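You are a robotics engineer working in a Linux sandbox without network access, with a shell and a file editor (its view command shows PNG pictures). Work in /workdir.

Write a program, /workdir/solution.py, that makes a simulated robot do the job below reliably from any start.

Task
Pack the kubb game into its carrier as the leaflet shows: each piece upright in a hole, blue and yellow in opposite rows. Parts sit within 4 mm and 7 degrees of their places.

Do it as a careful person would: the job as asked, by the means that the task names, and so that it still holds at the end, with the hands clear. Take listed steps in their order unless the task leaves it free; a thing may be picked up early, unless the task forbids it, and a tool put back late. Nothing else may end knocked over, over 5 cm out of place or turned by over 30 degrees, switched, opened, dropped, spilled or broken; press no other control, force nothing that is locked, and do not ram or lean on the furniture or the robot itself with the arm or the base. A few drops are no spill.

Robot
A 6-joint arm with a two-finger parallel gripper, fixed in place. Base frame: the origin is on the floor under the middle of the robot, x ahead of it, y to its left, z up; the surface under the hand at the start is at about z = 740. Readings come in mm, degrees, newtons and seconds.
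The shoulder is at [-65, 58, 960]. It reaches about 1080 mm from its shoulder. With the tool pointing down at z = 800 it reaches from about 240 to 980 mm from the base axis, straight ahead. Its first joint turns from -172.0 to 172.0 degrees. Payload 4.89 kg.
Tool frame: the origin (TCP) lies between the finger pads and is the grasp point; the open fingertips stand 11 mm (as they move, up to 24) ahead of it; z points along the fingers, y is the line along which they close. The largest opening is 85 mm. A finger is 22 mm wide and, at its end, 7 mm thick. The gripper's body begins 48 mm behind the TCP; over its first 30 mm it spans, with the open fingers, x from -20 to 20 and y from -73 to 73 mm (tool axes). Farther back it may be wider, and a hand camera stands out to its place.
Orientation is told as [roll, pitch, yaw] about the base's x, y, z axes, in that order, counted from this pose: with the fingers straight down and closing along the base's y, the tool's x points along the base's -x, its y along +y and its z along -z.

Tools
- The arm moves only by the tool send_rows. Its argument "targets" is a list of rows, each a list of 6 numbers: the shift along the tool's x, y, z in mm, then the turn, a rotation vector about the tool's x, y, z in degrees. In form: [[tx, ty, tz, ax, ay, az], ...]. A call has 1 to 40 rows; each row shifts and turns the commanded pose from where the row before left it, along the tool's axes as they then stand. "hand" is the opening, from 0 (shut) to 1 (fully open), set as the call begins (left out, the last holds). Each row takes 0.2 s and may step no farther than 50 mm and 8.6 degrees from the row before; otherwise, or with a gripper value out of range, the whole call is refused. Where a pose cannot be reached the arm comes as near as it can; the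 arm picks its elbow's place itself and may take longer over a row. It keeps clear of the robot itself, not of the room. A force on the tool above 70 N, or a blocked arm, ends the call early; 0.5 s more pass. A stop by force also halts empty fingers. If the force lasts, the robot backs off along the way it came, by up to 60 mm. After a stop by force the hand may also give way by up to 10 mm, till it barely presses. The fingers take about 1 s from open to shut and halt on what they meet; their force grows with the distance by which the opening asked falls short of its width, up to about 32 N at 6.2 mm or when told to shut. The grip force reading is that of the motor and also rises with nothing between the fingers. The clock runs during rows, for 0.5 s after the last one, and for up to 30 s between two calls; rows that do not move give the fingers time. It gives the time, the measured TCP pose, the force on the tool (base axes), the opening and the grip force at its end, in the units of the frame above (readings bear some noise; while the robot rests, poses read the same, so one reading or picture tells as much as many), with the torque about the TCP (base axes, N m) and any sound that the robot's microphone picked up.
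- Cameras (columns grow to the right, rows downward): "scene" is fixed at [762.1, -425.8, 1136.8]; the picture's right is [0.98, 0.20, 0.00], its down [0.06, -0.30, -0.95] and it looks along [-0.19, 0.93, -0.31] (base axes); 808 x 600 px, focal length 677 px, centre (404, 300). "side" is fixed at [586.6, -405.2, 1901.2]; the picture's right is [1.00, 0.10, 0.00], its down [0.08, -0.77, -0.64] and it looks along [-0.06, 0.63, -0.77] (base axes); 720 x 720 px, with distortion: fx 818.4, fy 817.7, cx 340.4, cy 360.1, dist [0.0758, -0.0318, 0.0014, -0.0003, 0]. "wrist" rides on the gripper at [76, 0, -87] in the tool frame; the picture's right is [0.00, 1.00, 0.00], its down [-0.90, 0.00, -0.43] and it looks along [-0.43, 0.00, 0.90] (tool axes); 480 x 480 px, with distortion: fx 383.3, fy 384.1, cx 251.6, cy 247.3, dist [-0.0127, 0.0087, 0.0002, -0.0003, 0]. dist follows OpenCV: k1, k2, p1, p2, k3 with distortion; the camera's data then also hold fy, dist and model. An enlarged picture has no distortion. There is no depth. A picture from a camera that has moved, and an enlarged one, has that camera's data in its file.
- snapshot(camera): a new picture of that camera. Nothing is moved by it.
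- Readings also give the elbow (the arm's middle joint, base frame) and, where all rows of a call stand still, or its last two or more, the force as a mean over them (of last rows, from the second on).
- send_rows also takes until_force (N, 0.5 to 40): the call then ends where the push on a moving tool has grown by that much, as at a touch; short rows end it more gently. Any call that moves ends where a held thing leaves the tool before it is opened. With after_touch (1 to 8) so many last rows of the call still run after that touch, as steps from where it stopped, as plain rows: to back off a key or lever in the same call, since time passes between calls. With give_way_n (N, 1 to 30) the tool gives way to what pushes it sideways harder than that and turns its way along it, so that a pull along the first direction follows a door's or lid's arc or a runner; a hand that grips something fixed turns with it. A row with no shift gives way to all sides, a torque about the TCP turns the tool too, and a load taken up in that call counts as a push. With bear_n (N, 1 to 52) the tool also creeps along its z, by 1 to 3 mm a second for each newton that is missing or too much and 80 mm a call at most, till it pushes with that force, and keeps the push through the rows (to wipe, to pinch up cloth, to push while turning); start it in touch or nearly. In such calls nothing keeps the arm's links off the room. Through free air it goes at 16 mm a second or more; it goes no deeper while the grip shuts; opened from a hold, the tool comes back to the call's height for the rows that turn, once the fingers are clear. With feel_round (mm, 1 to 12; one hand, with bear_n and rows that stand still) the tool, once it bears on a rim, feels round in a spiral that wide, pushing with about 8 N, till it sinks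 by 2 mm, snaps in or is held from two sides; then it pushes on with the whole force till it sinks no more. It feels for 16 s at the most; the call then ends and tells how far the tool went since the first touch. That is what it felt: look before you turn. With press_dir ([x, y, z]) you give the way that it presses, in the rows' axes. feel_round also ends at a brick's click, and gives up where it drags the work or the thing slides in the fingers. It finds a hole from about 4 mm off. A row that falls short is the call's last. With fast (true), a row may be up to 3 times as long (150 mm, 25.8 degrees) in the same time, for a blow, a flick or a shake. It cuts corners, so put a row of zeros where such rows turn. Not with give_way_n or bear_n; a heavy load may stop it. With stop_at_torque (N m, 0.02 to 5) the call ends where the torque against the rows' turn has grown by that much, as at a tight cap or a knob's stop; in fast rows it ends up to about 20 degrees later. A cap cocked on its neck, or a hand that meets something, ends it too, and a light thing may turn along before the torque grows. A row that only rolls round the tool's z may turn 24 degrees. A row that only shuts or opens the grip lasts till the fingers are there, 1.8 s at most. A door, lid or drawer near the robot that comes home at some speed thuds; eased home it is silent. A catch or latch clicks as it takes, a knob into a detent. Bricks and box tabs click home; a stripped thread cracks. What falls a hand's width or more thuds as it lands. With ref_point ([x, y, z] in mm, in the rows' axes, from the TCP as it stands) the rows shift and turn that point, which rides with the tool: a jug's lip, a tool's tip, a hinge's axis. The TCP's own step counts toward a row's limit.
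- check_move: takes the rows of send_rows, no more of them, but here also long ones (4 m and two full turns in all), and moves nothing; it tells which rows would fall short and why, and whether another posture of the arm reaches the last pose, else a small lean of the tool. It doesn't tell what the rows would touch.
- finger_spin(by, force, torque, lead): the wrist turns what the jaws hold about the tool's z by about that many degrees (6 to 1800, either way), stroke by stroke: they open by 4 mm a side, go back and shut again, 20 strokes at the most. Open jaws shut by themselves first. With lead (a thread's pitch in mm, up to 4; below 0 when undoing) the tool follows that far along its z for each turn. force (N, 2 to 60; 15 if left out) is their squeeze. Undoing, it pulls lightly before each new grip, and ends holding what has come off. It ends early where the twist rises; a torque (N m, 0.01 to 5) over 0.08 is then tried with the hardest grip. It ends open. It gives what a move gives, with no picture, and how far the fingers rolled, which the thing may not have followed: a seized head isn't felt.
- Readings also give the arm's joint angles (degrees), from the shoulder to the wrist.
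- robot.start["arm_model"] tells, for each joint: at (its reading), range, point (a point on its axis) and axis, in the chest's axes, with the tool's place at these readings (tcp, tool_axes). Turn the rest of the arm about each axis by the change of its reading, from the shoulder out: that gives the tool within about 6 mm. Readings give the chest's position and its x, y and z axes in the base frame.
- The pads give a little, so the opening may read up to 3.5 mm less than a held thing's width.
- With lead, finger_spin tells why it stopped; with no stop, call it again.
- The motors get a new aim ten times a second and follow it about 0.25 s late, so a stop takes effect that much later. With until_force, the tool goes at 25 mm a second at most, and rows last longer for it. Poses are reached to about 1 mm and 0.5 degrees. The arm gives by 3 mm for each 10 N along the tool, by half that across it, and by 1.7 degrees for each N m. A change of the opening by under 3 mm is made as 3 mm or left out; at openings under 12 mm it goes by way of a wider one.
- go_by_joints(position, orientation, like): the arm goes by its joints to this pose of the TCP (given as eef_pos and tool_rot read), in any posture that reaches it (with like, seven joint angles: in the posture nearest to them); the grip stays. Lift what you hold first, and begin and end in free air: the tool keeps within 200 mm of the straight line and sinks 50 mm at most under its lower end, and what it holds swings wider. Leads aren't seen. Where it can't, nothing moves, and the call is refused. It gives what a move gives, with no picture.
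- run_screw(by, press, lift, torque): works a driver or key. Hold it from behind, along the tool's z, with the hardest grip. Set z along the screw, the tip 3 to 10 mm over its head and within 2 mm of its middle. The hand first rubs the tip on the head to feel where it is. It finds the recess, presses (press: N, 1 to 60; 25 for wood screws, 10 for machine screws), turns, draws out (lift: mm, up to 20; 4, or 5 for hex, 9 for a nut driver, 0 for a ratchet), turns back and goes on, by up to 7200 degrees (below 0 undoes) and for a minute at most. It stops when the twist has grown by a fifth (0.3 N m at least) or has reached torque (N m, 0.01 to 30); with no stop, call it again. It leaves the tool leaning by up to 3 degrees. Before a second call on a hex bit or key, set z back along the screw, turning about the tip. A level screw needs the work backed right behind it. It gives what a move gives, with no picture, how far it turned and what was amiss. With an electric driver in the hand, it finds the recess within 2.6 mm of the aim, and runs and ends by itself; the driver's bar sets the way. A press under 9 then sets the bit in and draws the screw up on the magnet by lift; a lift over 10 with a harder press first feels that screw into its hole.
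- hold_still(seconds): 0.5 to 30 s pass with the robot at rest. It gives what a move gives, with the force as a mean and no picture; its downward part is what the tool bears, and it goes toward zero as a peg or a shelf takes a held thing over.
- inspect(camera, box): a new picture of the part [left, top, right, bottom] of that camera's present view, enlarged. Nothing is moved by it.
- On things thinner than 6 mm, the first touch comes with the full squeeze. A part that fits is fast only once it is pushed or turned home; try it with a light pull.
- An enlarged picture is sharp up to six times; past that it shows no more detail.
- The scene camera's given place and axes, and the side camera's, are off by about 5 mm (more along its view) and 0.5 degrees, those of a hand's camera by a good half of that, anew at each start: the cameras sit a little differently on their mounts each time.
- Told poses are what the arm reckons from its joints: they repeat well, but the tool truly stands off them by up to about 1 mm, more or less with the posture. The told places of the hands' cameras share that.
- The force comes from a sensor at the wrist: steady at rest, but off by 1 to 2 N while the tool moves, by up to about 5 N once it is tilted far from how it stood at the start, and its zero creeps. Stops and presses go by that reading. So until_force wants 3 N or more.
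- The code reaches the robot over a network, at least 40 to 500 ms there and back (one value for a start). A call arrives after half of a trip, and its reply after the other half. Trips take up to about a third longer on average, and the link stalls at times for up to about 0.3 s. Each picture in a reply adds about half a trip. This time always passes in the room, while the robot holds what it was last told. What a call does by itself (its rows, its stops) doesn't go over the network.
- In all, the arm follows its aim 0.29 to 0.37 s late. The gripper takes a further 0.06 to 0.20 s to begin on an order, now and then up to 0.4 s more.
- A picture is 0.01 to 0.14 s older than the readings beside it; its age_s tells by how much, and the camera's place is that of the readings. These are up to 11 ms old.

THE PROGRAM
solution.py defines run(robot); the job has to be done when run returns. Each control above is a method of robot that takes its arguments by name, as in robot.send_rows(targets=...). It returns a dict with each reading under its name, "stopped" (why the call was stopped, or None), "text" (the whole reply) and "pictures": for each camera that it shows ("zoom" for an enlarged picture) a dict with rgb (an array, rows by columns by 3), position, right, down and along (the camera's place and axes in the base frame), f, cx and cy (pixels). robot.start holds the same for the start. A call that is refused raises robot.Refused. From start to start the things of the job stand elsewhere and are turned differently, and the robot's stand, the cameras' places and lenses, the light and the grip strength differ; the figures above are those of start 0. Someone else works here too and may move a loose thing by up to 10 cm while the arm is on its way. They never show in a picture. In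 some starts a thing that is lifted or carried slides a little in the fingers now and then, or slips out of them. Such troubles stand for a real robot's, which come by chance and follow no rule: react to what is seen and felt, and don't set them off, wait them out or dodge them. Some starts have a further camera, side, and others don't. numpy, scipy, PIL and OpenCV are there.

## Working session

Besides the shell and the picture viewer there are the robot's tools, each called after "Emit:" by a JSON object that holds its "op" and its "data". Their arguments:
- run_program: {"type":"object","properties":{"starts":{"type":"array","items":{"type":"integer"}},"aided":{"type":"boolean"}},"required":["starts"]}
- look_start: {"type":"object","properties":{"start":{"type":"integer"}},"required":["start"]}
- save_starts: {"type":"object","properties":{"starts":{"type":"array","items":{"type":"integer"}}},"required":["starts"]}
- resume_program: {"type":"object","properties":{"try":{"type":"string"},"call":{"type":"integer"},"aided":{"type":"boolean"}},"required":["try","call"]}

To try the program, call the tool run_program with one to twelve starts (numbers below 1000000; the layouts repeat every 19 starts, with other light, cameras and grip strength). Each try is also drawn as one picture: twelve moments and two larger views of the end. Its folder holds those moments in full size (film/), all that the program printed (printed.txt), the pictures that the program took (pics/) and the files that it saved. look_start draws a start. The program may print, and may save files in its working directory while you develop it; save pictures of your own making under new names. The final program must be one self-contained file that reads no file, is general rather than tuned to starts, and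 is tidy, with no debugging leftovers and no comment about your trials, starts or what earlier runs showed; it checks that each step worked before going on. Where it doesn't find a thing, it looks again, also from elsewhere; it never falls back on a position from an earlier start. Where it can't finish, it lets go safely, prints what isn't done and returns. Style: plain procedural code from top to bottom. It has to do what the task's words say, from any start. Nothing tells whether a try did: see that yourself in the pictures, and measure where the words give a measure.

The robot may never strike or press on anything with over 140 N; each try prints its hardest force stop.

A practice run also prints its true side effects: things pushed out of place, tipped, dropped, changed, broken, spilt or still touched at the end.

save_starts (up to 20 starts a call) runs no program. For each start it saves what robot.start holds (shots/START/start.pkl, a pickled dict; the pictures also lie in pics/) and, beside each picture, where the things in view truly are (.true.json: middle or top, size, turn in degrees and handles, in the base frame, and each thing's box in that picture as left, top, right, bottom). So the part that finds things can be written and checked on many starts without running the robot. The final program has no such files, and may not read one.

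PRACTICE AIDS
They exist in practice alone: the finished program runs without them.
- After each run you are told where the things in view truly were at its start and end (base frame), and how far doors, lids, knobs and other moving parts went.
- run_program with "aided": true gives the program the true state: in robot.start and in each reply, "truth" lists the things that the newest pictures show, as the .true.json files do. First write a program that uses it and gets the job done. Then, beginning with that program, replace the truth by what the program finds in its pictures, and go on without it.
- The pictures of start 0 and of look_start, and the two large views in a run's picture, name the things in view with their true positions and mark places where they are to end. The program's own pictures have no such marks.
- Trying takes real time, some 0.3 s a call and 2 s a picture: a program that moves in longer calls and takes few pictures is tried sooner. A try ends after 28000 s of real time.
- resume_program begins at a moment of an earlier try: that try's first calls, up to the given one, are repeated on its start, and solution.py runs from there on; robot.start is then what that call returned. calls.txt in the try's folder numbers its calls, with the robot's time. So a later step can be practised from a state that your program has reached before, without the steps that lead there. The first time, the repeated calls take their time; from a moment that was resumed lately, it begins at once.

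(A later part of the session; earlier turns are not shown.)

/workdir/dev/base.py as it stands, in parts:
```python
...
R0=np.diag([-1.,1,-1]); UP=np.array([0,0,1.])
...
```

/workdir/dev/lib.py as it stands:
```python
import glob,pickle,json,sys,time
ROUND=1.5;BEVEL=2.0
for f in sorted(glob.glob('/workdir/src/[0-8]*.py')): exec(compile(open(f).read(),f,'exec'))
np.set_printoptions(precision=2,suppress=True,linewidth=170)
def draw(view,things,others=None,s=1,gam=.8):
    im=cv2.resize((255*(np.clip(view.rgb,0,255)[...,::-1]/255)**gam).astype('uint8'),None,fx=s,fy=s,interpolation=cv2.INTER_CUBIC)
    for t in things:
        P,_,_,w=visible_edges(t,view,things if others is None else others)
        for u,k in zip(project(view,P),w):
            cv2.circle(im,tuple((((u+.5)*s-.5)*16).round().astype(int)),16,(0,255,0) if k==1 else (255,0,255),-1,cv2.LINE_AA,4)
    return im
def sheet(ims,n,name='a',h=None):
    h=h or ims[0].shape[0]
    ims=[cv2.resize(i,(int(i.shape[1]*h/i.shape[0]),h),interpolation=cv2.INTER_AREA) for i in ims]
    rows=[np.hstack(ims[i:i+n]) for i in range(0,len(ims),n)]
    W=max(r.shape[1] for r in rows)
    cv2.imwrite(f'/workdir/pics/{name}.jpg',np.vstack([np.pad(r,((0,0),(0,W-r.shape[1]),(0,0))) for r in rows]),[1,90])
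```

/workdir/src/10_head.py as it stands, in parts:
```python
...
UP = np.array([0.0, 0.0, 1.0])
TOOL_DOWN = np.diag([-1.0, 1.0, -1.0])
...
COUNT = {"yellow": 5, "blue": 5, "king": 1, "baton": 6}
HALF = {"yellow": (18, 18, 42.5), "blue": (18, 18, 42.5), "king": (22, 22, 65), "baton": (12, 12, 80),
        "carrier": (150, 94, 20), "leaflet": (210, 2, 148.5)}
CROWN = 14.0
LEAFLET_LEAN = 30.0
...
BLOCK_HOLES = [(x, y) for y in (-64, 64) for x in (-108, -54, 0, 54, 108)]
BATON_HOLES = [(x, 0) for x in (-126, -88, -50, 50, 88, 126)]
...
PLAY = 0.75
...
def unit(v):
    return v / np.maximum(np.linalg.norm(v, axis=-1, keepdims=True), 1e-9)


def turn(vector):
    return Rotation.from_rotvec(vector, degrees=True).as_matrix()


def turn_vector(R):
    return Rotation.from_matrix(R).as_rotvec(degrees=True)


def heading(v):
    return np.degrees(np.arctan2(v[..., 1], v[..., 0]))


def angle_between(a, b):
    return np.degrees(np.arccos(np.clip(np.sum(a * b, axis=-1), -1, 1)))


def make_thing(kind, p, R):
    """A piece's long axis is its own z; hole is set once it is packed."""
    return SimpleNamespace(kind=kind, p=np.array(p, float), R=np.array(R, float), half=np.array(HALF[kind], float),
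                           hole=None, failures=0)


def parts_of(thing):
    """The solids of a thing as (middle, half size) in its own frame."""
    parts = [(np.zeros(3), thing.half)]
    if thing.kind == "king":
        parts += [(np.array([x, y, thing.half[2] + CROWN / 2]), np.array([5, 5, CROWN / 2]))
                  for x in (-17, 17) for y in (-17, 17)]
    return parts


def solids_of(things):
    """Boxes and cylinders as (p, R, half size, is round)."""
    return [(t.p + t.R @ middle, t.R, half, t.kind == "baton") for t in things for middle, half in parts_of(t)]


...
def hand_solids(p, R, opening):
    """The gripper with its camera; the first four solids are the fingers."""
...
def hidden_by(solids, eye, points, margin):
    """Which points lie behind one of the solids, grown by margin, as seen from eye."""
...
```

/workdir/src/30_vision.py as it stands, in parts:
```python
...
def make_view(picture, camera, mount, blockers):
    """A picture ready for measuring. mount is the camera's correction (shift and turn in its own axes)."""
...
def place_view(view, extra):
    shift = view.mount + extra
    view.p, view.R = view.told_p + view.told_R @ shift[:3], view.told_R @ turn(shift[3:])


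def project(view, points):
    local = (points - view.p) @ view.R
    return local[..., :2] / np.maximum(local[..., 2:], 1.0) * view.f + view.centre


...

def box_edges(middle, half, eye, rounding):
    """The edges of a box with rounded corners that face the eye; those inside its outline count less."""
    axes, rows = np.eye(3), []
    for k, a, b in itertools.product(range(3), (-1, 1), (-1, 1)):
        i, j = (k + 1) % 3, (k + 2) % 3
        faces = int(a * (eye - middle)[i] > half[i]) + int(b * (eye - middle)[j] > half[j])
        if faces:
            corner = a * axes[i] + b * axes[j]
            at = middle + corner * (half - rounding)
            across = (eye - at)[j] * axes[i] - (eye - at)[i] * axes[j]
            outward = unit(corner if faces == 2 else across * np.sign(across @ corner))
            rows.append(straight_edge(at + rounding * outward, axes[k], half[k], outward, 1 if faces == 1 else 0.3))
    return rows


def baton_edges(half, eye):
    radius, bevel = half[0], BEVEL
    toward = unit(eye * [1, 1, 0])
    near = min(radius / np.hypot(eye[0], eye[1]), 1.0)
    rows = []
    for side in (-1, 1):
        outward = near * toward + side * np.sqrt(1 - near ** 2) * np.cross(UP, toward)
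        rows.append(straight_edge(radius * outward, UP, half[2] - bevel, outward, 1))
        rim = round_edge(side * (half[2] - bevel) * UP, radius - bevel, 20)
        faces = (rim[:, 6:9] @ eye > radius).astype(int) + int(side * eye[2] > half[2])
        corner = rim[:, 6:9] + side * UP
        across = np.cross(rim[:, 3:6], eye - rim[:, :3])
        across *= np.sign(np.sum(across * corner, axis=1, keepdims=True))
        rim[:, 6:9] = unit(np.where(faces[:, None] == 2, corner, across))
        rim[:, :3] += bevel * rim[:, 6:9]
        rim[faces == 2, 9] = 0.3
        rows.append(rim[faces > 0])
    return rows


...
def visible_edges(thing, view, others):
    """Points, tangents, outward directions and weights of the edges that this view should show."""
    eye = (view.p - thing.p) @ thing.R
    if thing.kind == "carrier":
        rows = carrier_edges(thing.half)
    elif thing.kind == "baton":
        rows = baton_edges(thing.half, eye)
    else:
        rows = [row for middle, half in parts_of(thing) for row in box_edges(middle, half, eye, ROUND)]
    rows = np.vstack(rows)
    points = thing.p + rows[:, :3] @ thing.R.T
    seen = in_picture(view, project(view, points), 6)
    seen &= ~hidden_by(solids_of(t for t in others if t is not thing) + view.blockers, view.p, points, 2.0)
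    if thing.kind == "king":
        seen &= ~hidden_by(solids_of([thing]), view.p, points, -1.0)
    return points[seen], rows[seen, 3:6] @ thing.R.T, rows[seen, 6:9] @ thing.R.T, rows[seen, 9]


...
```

View /workdir/pics/a.jpg

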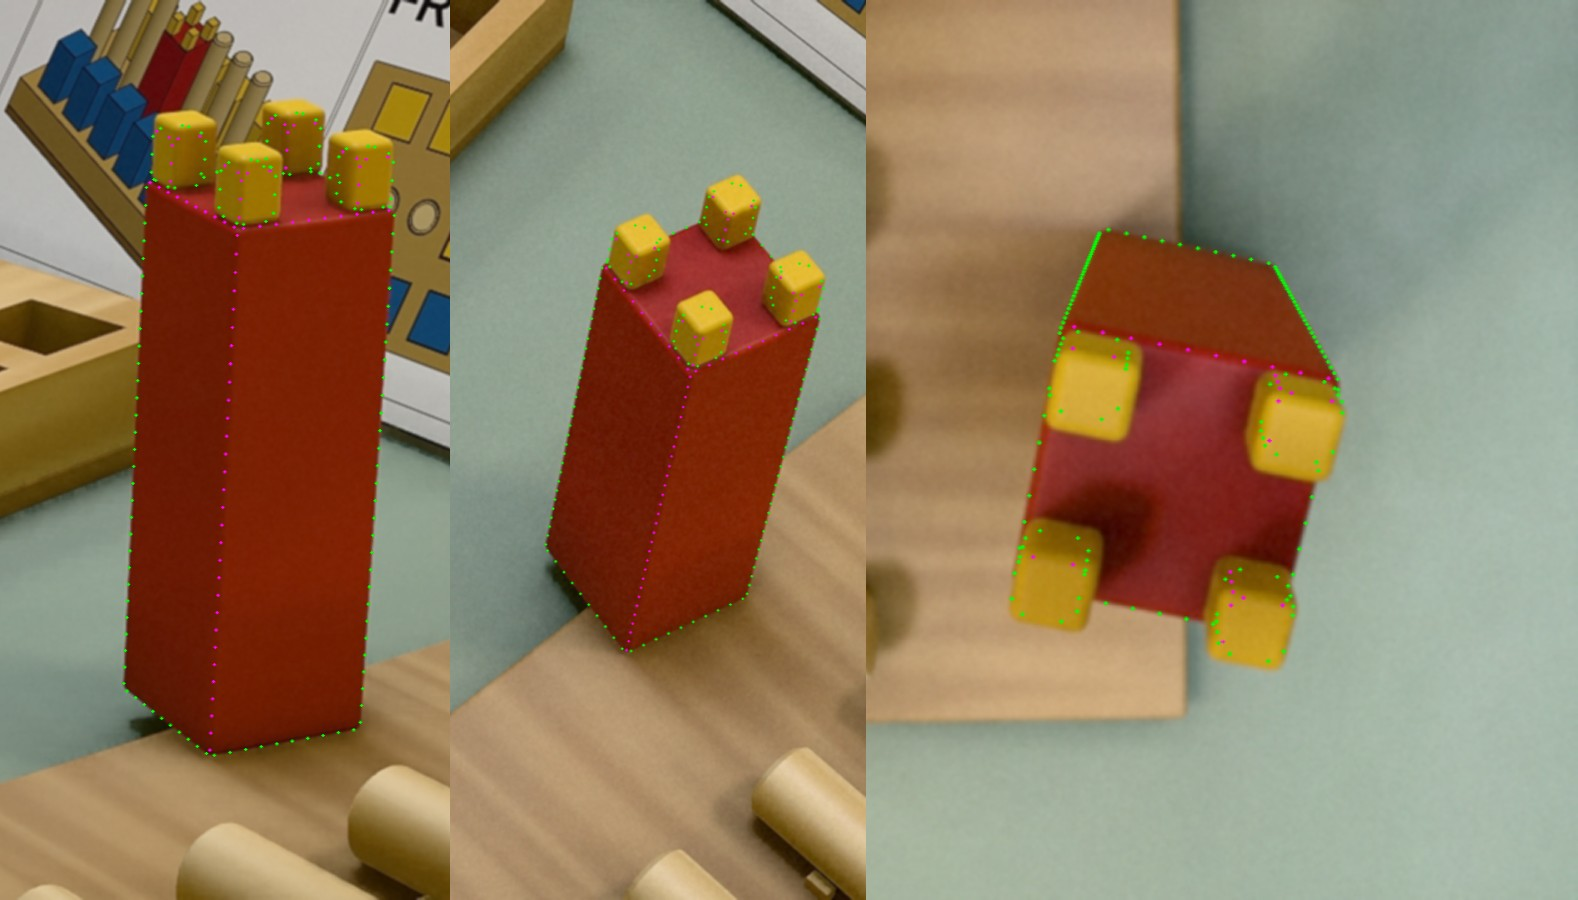

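```bash
cd /workdir; python3 - <<'E'
import re
s=open('src/10_head.py').read()
s=s.replace('(22, 22, 65)','(22, 22, 67.5)').replace('CROWN = 14.0','CROWN = 15.0\nROUNDING = 1.5\nBEVEL = 2.4').replace('np.array([5, 5, CROWN / 2])','np.array([5.5, 5.5, CROWN / 2])').replace('(-17, 17)','(-16, 16)')
open('src/10_head.py','w').write(s)
s=open('src/30_vision.py').read()
s=s.replace('''        rows = [row for middle, half in parts_of(thing) for row in box_edges(middle, half, eye, ROUND)]''','''        rows = box_edges(thing.half, eye)''')
s=s.replace('def box_edges(middle, half, eye, rounding):','def box_edges(half, eye):').replace('(eye - middle)','eye').replace('at = middle + corner * (half - rounding)','at = corner * (half - ROUNDING)').replace('at + rounding * outward','at + ROUNDING * outward')
s=s.replace('hidden_by(solids_of([thing]), view.p, points, -1.0)','hidden_by(solids_of([thing])[1:], view.p, points, 1.0)')
s=s.replace('radius, bevel = half[0], BEVEL','radius = half[0]').replace('bevel','BEVEL')
open('src/30_vision.py','w').write(s)
E
cat > src/20_arm.py <<'E'
# ---------------------------------------------------------------- the arm's reach

def read_arm(start):
    model = start["arm_model"]
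    points, axes = np.array(model["point"]), np.array(model["axis"])
    upper_arm, forearm = (np.linalg.norm(np.cross(link, axes[1])) for link in np.diff(points[2:5], axis=0))
    return SimpleNamespace(shoulder=points[0] + start["chest position"], upper_arm=upper_arm, forearm=forearm,
                           offset=(points[5] - points[0]) @ axes[1], wrist=(points[5] - points[6]) @ axes[5],
                           hand=(model["tcp"] - points[5]) @ axes[6], limits=np.delete(model["range"], 2, axis=0))


def solve_arm(arm, p, R):
    """For an array of tool poses: the six joint angles, and the places of the elbow and the three wrist joints."""
    x, z = R[..., 0], R[..., 2]
    last = p - arm.hand * z - arm.shoulder
    swing = np.radians(heading(last)) - np.arcsin(np.minimum(arm.offset / np.hypot(last[..., 0], last[..., 1]), 1))
    ahead = np.stack([np.cos(swing), np.sin(swing), np.zeros_like(swing)], axis=-1)
    left = np.cross(UP, ahead)
    link = unit(np.cross(z, left))
    middle = last - arm.wrist * link
    first = middle - arm.offset * left
    cosine = (np.sum(first ** 2, axis=-1) - arm.upper_arm ** 2 - arm.forearm ** 2) / (2 * arm.upper_arm * arm.forearm)
    bend = np.arccos(np.clip(cosine, -1, 1))
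    lean = (np.arctan2(np.sum(first * ahead, axis=-1), first[..., 2])
            - np.arctan2(arm.forearm * np.sin(bend), arm.upper_arm + arm.forearm * np.cos(bend)))
    nod = lean + bend - np.arctan2(np.sum(link * ahead, axis=-1), link[..., 2]) + np.pi / 2
    sway = np.radians(angle_between(z, left))
    roll = np.arctan2(np.sum(np.cross(x, link) * z, axis=-1), -np.sum(link * x, axis=-1))
    elbow = arm.upper_arm * (np.sin(lean)[..., None] * ahead + np.cos(lean)[..., None] * UP)
    return (np.degrees(np.stack([swing, lean, bend, nod, sway, roll], axis=-1)),
            arm.shoulder + np.stack([elbow, first, middle, last], axis=-2))


def within_reach(arm, p, R):
    """True where no joint is near its end, the elbow is not stretched and the wrist is not folded flat."""
    angles, _ = solve_arm(arm, p, R)
    return (np.all((angles > arm.limits[:, 0] + 8) & (angles < arm.limits[:, 1] - 8), axis=-1)
            & (angles[..., 2] > 18) & (np.abs(angles[..., 4] - 90) < 68))


def path_between(arm, start, end, step=45.0):
    """Poses along a straight line on which the hand rolls the way round that its joint allows."""
    (p0, R0), (p1, R1) = start, end
    rolls = solve_arm(arm, np.array([p0, p1]), np.array([R0, R1]))[0][:, 5]
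    swivel = unit(np.cross(R0[:, 2], R1[:, 2])) * angle_between(R0[:, 2], R1[:, 2])
    twist = turn_vector((turn(swivel) @ R0).T @ R1)[2]
    twist += 360 * np.round((rolls[1] - rolls[0] - twist) / 360)
    count = int(max(np.linalg.norm(p1 - p0), 5.6 * np.hypot(twist, np.linalg.norm(swivel))) / step) + 1
    share = np.arange(1, count + 1)[:, None] / count
    return p0 + share * (p1 - p0), turn(share * swivel) @ R0 @ turn(share * twist * UP)


def path_through(arm, poses, step=45.0):
    legs = [path_between(arm, a, b, step) for a, b in zip(poses, poses[1:])]
    return np.concatenate([leg[0] for leg in legs]), np.concatenate([leg[1] for leg in legs])


E
cat > src/40_find.py <<'E'
# ---------------------------------------------------------------- finding things

def make_grid(middle, radius, cell):
    return SimpleNamespace(corner=np.array(middle[:2]) - radius, cell=cell, size=int(2 * radius / cell))


def from_above(view, image, grid, z):
    """The image laid onto the level plane at height z."""
    plane = np.c_[[grid.cell, 0, 0], [0, grid.cell, 0], np.r_[grid.corner, z] - view.p]
    lens = np.array([[view.f, 0, view.centre[0]], [0, view.f, view.centre[1]], [0, 0, 1]])
    return cv2.warpPerspective(image, lens @ view.R.T @ plane, (grid.size, grid.size),
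                               flags=cv2.INTER_LINEAR | cv2.WARP_INVERSE_MAP)


def spot_carrier(view, grid, z):
    """The best match of the pattern of dark holes in one picture, as (score, carrier)."""
    light = cv2.GaussianBlur(from_above(view, np.log(view.rgb[..., 0] + 15), grid, z), (0, 0), 2.5 / grid.cell)
    seen = from_above(view, np.ones(view.rgb.shape[:2], np.float32), grid, z) > 0.99
    around = [cv2.GaussianBlur(a.astype(np.float32), (0, 0), 25 / grid.cell) for a in (light * seen, seen)]
    detail = np.clip((light - around[0] / (around[1] + 1e-6)) / 0.3, -1, 1) * seen
    ticks = np.arange(-int(180 / grid.cell), int(180 / grid.cell) + 1) * grid.cell
    best = (-1.0, None)
    for yaw in range(0, 180, 3):
        local = np.stack(np.meshgrid(ticks, ticks), axis=-1) @ turn(yaw * UP)[:2, :2]
        top = np.all(np.abs(local) < HALF["carrier"][:2], axis=-1)
        holes = np.abs(local).max(axis=-1) < HALF["king"][0] + PLAY
        for hole in BLOCK_HOLES:
            holes |= np.abs(local - hole).max(axis=-1) < HALF["blue"][0] + PLAY
        for hole in BATON_HOLES:
            holes |= np.linalg.norm(local - hole, axis=-1) < HALF["baton"][0] + PLAY
        pattern = (top & ~holes) / np.sum(top & ~holes) - holes / holes.sum()
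        _, score, _, cell = cv2.minMaxLoc(cv2.filter2D(detail, -1, pattern / 2, borderType=cv2.BORDER_CONSTANT))
        if score > best[0]:
            middle = np.r_[grid.corner + np.array(cell) * grid.cell, z - HALF["carrier"][2]]
            best = (score, make_thing("carrier", middle, turn(yaw * UP)))
    return best


E
cat >> dev/lib.py <<'E'
def truth(s):
    seen={}
    for f in glob.glob(f'/workdir/shots/{s}/pics/*.true.json'):
        for t in json.load(open(f))['things']: seen[(t['name'],tuple(t['centre']))]=t
    return list(seen.values())
E
cat > dev/t3.py <<'E'
exec(open('/workdir/dev/lib.py').read())
M=pickle.load(open('/workdir/runs/002_start0/log.pkl','rb'))
d=pickle.load(open('/workdir/shots/0/start.pkl','rb'))
arm=read_arm(d);print(arm)
for r in M:
    if 'eef_pos' in r:
        R=Rotation.from_euler('xyz',r['tool_rot'],degrees=True).as_matrix()@TOOL_DOWN
        print(solve_arm(arm,np.array(r['eef_pos']),R)[0],r['joint angles'])
for s in range(19):
    d=pickle.load(open(f'/workdir/shots/{s}/start.pkl','rb'))
    T=[t for t in truth(s) if 'carrier' in t['name']][0]
    out=[]
    for cam,p in d['pictures'].items():
        t=time.time()
        sc,c=spot_carrier(make_view(p,cam,np.zeros(6),[]),make_grid([0,0],1100,4),780)
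        out.append(f"{cam} {sc:.2f} {(c.p-T['centre'])[:2]} {(heading(c.R[:,0])-T['yaw']+90)%180-90:.0f}")
    print(s,out,round(time.time()-t,1))
E
python3 dev/t3.py
```

```text
namespace(shoulder=array([ 60. ,  -0.1, 960. ]), upper_arm=np.float64(425.01731441301126), forearm=np.float64(392.0811972664591), offset=np.float64(134.01022), wrist=np.float64(99.94811999999999), hand=np.float64(242.04893999999996), limits=array([[-170.,  170.],
       [ -95.,  112.],
       [   2.,  164.],
       [ -66.,  273.],
       [-170.,  170.],
       [-175.,  175.]]))
[58.74 62.88  3.49 45.78 83.92 18.81] [58.7, 62.5, 0.0, 4.2, 46.2, 84.0, 18.8]
[37.8  42.25 41.14 62.   91.56 -0.65] [37.8, 42.3, 0.0, 41.1, 61.9, 91.6, -0.7]
[ 37.05  10.5  108.08 146.92  90.29  -2.25] [37.1, 10.5, 0.0, 108.0, 146.8, 90.3, -2.2]
[ 11.87  44.88  36.25  62.37 100.56 -25.03] [11.9, 44.9, 0.0, 36.3, 62.3, 100.6, -25.1]
0 ['scene 0.73 [-7.  1.] -1', 'wrist 0.74 [ 5. -7.] -1', 'side 0.82 [-3.  9.] -1'] 1.0
1 ['scene 0.75 [ -3. -13.] -1', 'wrist 0.17 [ 373. -281.] -34', 'side 0.80 [-3.  7.] -1'] 1.1
2 ['scene 0.76 [-10.  12.] 0', 'wrist 0.37 [2. 4.] 0', 'side 0.79 [6. 0.] 0'] 1.1
3 ['scene 0.72 [-2.  9.] -1', 'wrist 0.71 [-2.  1.] -1', 'side 0.80 [-6.  9.] -1'] 1.0
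4 ['scene 0.81 [ -3. -11.] 1', 'wrist 0.17 [ 369. -271.] 73', 'side 0.79 [-3. -7.] 1'] 1.1
5 ['scene 0.74 [ 0. 19.] 0', 'wrist 0.56 [ 0. -1.] 0', 'side 0.83 [-4.  7.] 0'] 1.1
6 ['scene 0.72 [ 0. 11.] 1', 'wrist 0.65 [-4. -1.] 1', 'side 0.79 [ 4. -1.] 1'] 1.1
7 ['scene 0.79 [-8.  8.] 0', 'wrist 0.74 [-4.  8.] 0', 'side 0.73 [ 4. -8.] 0'] 1.1
8 ['scene 0.71 [-11.  14.] 0', 'wrist 0.16 [ 241. -722.] -6', 'side 0.84 [9. 2.] 0'] 1.1
9 ['scene 0.75 [17.  2.] 0', 'wrist 0.70 [ 1. -2.] 0', 'side 0.79 [ 5. -2.] 0'] 1.0
10 ['scene 0.71 [-16.  29.] 0', 'wrist 0.15 [ 260. -263.] -81', 'side 0.68 [0. 1.] 0'] 1.1
11 ['scene 0.67 [1. 6.] 0', 'wrist 0.69 [ 5. -2.] 0', 'side 0.82 [-3.  6.] 0'] 1.0
12 ['scene 0.75 [ -8. -11.] -1', 'wrist 0.50 [8. 1.] -1', 'side 0.81 [0. 1.] -1'] 1.0
13 ['scene 0.70 [10.  1.] 0', 'wrist 0.22 [ -2. -87.] 0', 'side 0.79 [2. 5.] 0'] 0.9
14 ['scene 0.71 [  3. -16.] -1', 'wrist 0.36 [-5.  0.] -1', 'side 0.81 [-1. -4.] -1'] 1.0
15 ['scene 0.67 [  1. -16.] 1', 'wrist 0.65 [1. 0.] 1', 'side 0.81 [13.  0.] 1'] 1.0
16 ['scene 0.68 [-2. -2.] 1', 'wrist 0.75 [6. 2.] 1', 'side 0.74 [10. -6.] 1'] 1.0
17 ['scene 0.65 [ -3. -10.] 1', 'wrist 0.78 [ 5. -6.] -2', 'side 0.78 [ 1. -6.] 1'] 1.0
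18 ['scene 0.75 [ 43. -11.] 1', 'wrist 0.36 [-5.  5.] 1', 'side 0.77 [3. 5.] 1'] 1.1
```

```bash
cd /workdir; cat > src/60_robot.py <<'E'
# ---------------------------------------------------------------- moving and looking

def tool_pose(job):
    turned = Rotation.from_euler("xyz", job.reading["tool_rot"], degrees=True).as_matrix()
    return np.array(job.reading["eef_pos"], float), turned @ TOOL_DOWN


def move(job, poses, opening=None, step=45.0, rest=1, **options):
    """Takes the tool through the poses; False if it was stopped on the way."""
    p, R = tool_pose(job)
    rows = []
    if poses:
        for next_p, next_R in zip(*path_through(job.arm, [(p, R)] + list(poses), step)):
            rows.append(np.r_[(next_p - p) @ R, turn_vector(R.T @ next_R)].tolist())
            p, R = next_p, next_R
    rows += [[0.0] * 6] * rest
    if opening is not None:
        options["hand"] = float(min(opening / FULL_OPENING, 1.0))
    for first in range(0, len(rows), 40):
        job.reading = job.robot.send_rows(targets=rows[first:first + 40], **options)
        if job.reading["stopped"]:
            return False
    return True


def look(job, camera, things=None):
    """A new picture, enlarged to just show the things if some are given."""
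    p, R = tool_pose(job)
    whole = job.whole_view[camera]
    size = np.array(whole.rgb.shape[1::-1])
    low, high = np.zeros(2), size
    if things:
        if camera == "wrist":
            whole.told_p, whole.told_R = p + R @ CAMERA_AT, R @ CAMERA_AXES
        place_view(whole, np.zeros(6))
        signs = np.array(list(itertools.product((-1, 1), repeat=3)))
        pixels = project(whole, np.vstack([t.p + (signs * (t.half + 12)) @ t.R.T for t in things]))
        span = size * np.clip(np.max(np.ptp(pixels, axis=0) / size), 0.17, 1)
        low = np.clip((pixels.min(axis=0) + pixels.max(axis=0) - span) / 2, 0, size - span)
        high = low + span
    picture = job.robot.inspect(camera=camera, box=np.r_[low, high].round().astype(int).tolist())["pictures"]["zoom"]
    return make_view(picture, camera, job.mounts[camera], hand_solids(p, R, job.reading["opening"]))


def viewing_pose(arm, target, distance, yaw, pitch):
    """A pose from which the wrist camera faces the target; yaw counts from the side that faces the robot. It is
    drawn in toward the robot till the arm reaches it."""
    outward = unit((target - arm.shoulder) * [1, 1, 0])
    R = turn((heading(outward) + yaw) * UP) @ turn([0, pitch, 0]) @ TOOL_DOWN
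    p = target - R @ (CAMERA_AT + distance * CAMERA_AXES[:, 2])
    places = p - np.outer(np.r_[np.arange(0, 500, 10), -np.arange(0, 300, 10)], outward)
    return places[np.argmax(within_reach(arm, places, R))], R


E
cat > dev/collect.py <<'E'
def run(robot):
    import pickle
    mounts={c:np.zeros(6) for c in robot.start['pictures']}
    job=SimpleNamespace(robot=robot,reading=robot.start,arm=read_arm(robot.start),mounts=mounts,whole_view={c:make_view(p,c,mounts[c],[]) for c,p in robot.start['pictures'].items()})
    LOG=[]
    def shot(tag,cam,things=None):
        v=look(job,cam,things); LOG.append(dict(tag=tag,cam=cam,pic=LAST[0],tool=tool_pose(job),opening=job.reading['opening']))
    _,c=spot_carrier(job.whole_view['scene'],make_grid([0,0],1100,4),780)
    p,R=tool_pose(job); move(job,[(np.r_[p[:2],1100],R)])
    sh=job.arm.shoulder
    for i,a in enumerate(range(-48,49,12)):
        t=sh+turn(a*UP)@(c.p-sh)
        move(job,[viewing_pose(job.arm,t,480,(-40,40)[i%2],10)]); shot('survey','wrist')
        if i in (0,8): shot('survey','scene')
    shot('cal','scene',[c])
    for yaw,pitch in [(0,-5),(110,15),(-110,20)]:
        move(job,[viewing_pose(job.arm,c.p,370,yaw,pitch)]); shot('cal','wrist',[c])
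    pickle.dump((c,LOG),open('log.pkl','wb'))
LAST=[0]
_mv=make_view
def make_view(picture,*a):
    LAST[0]=picture; return _mv(picture,*a)
E
cat src/[0-8]*.py dev/collect.py > solution.py
```

```text
(no output)
```

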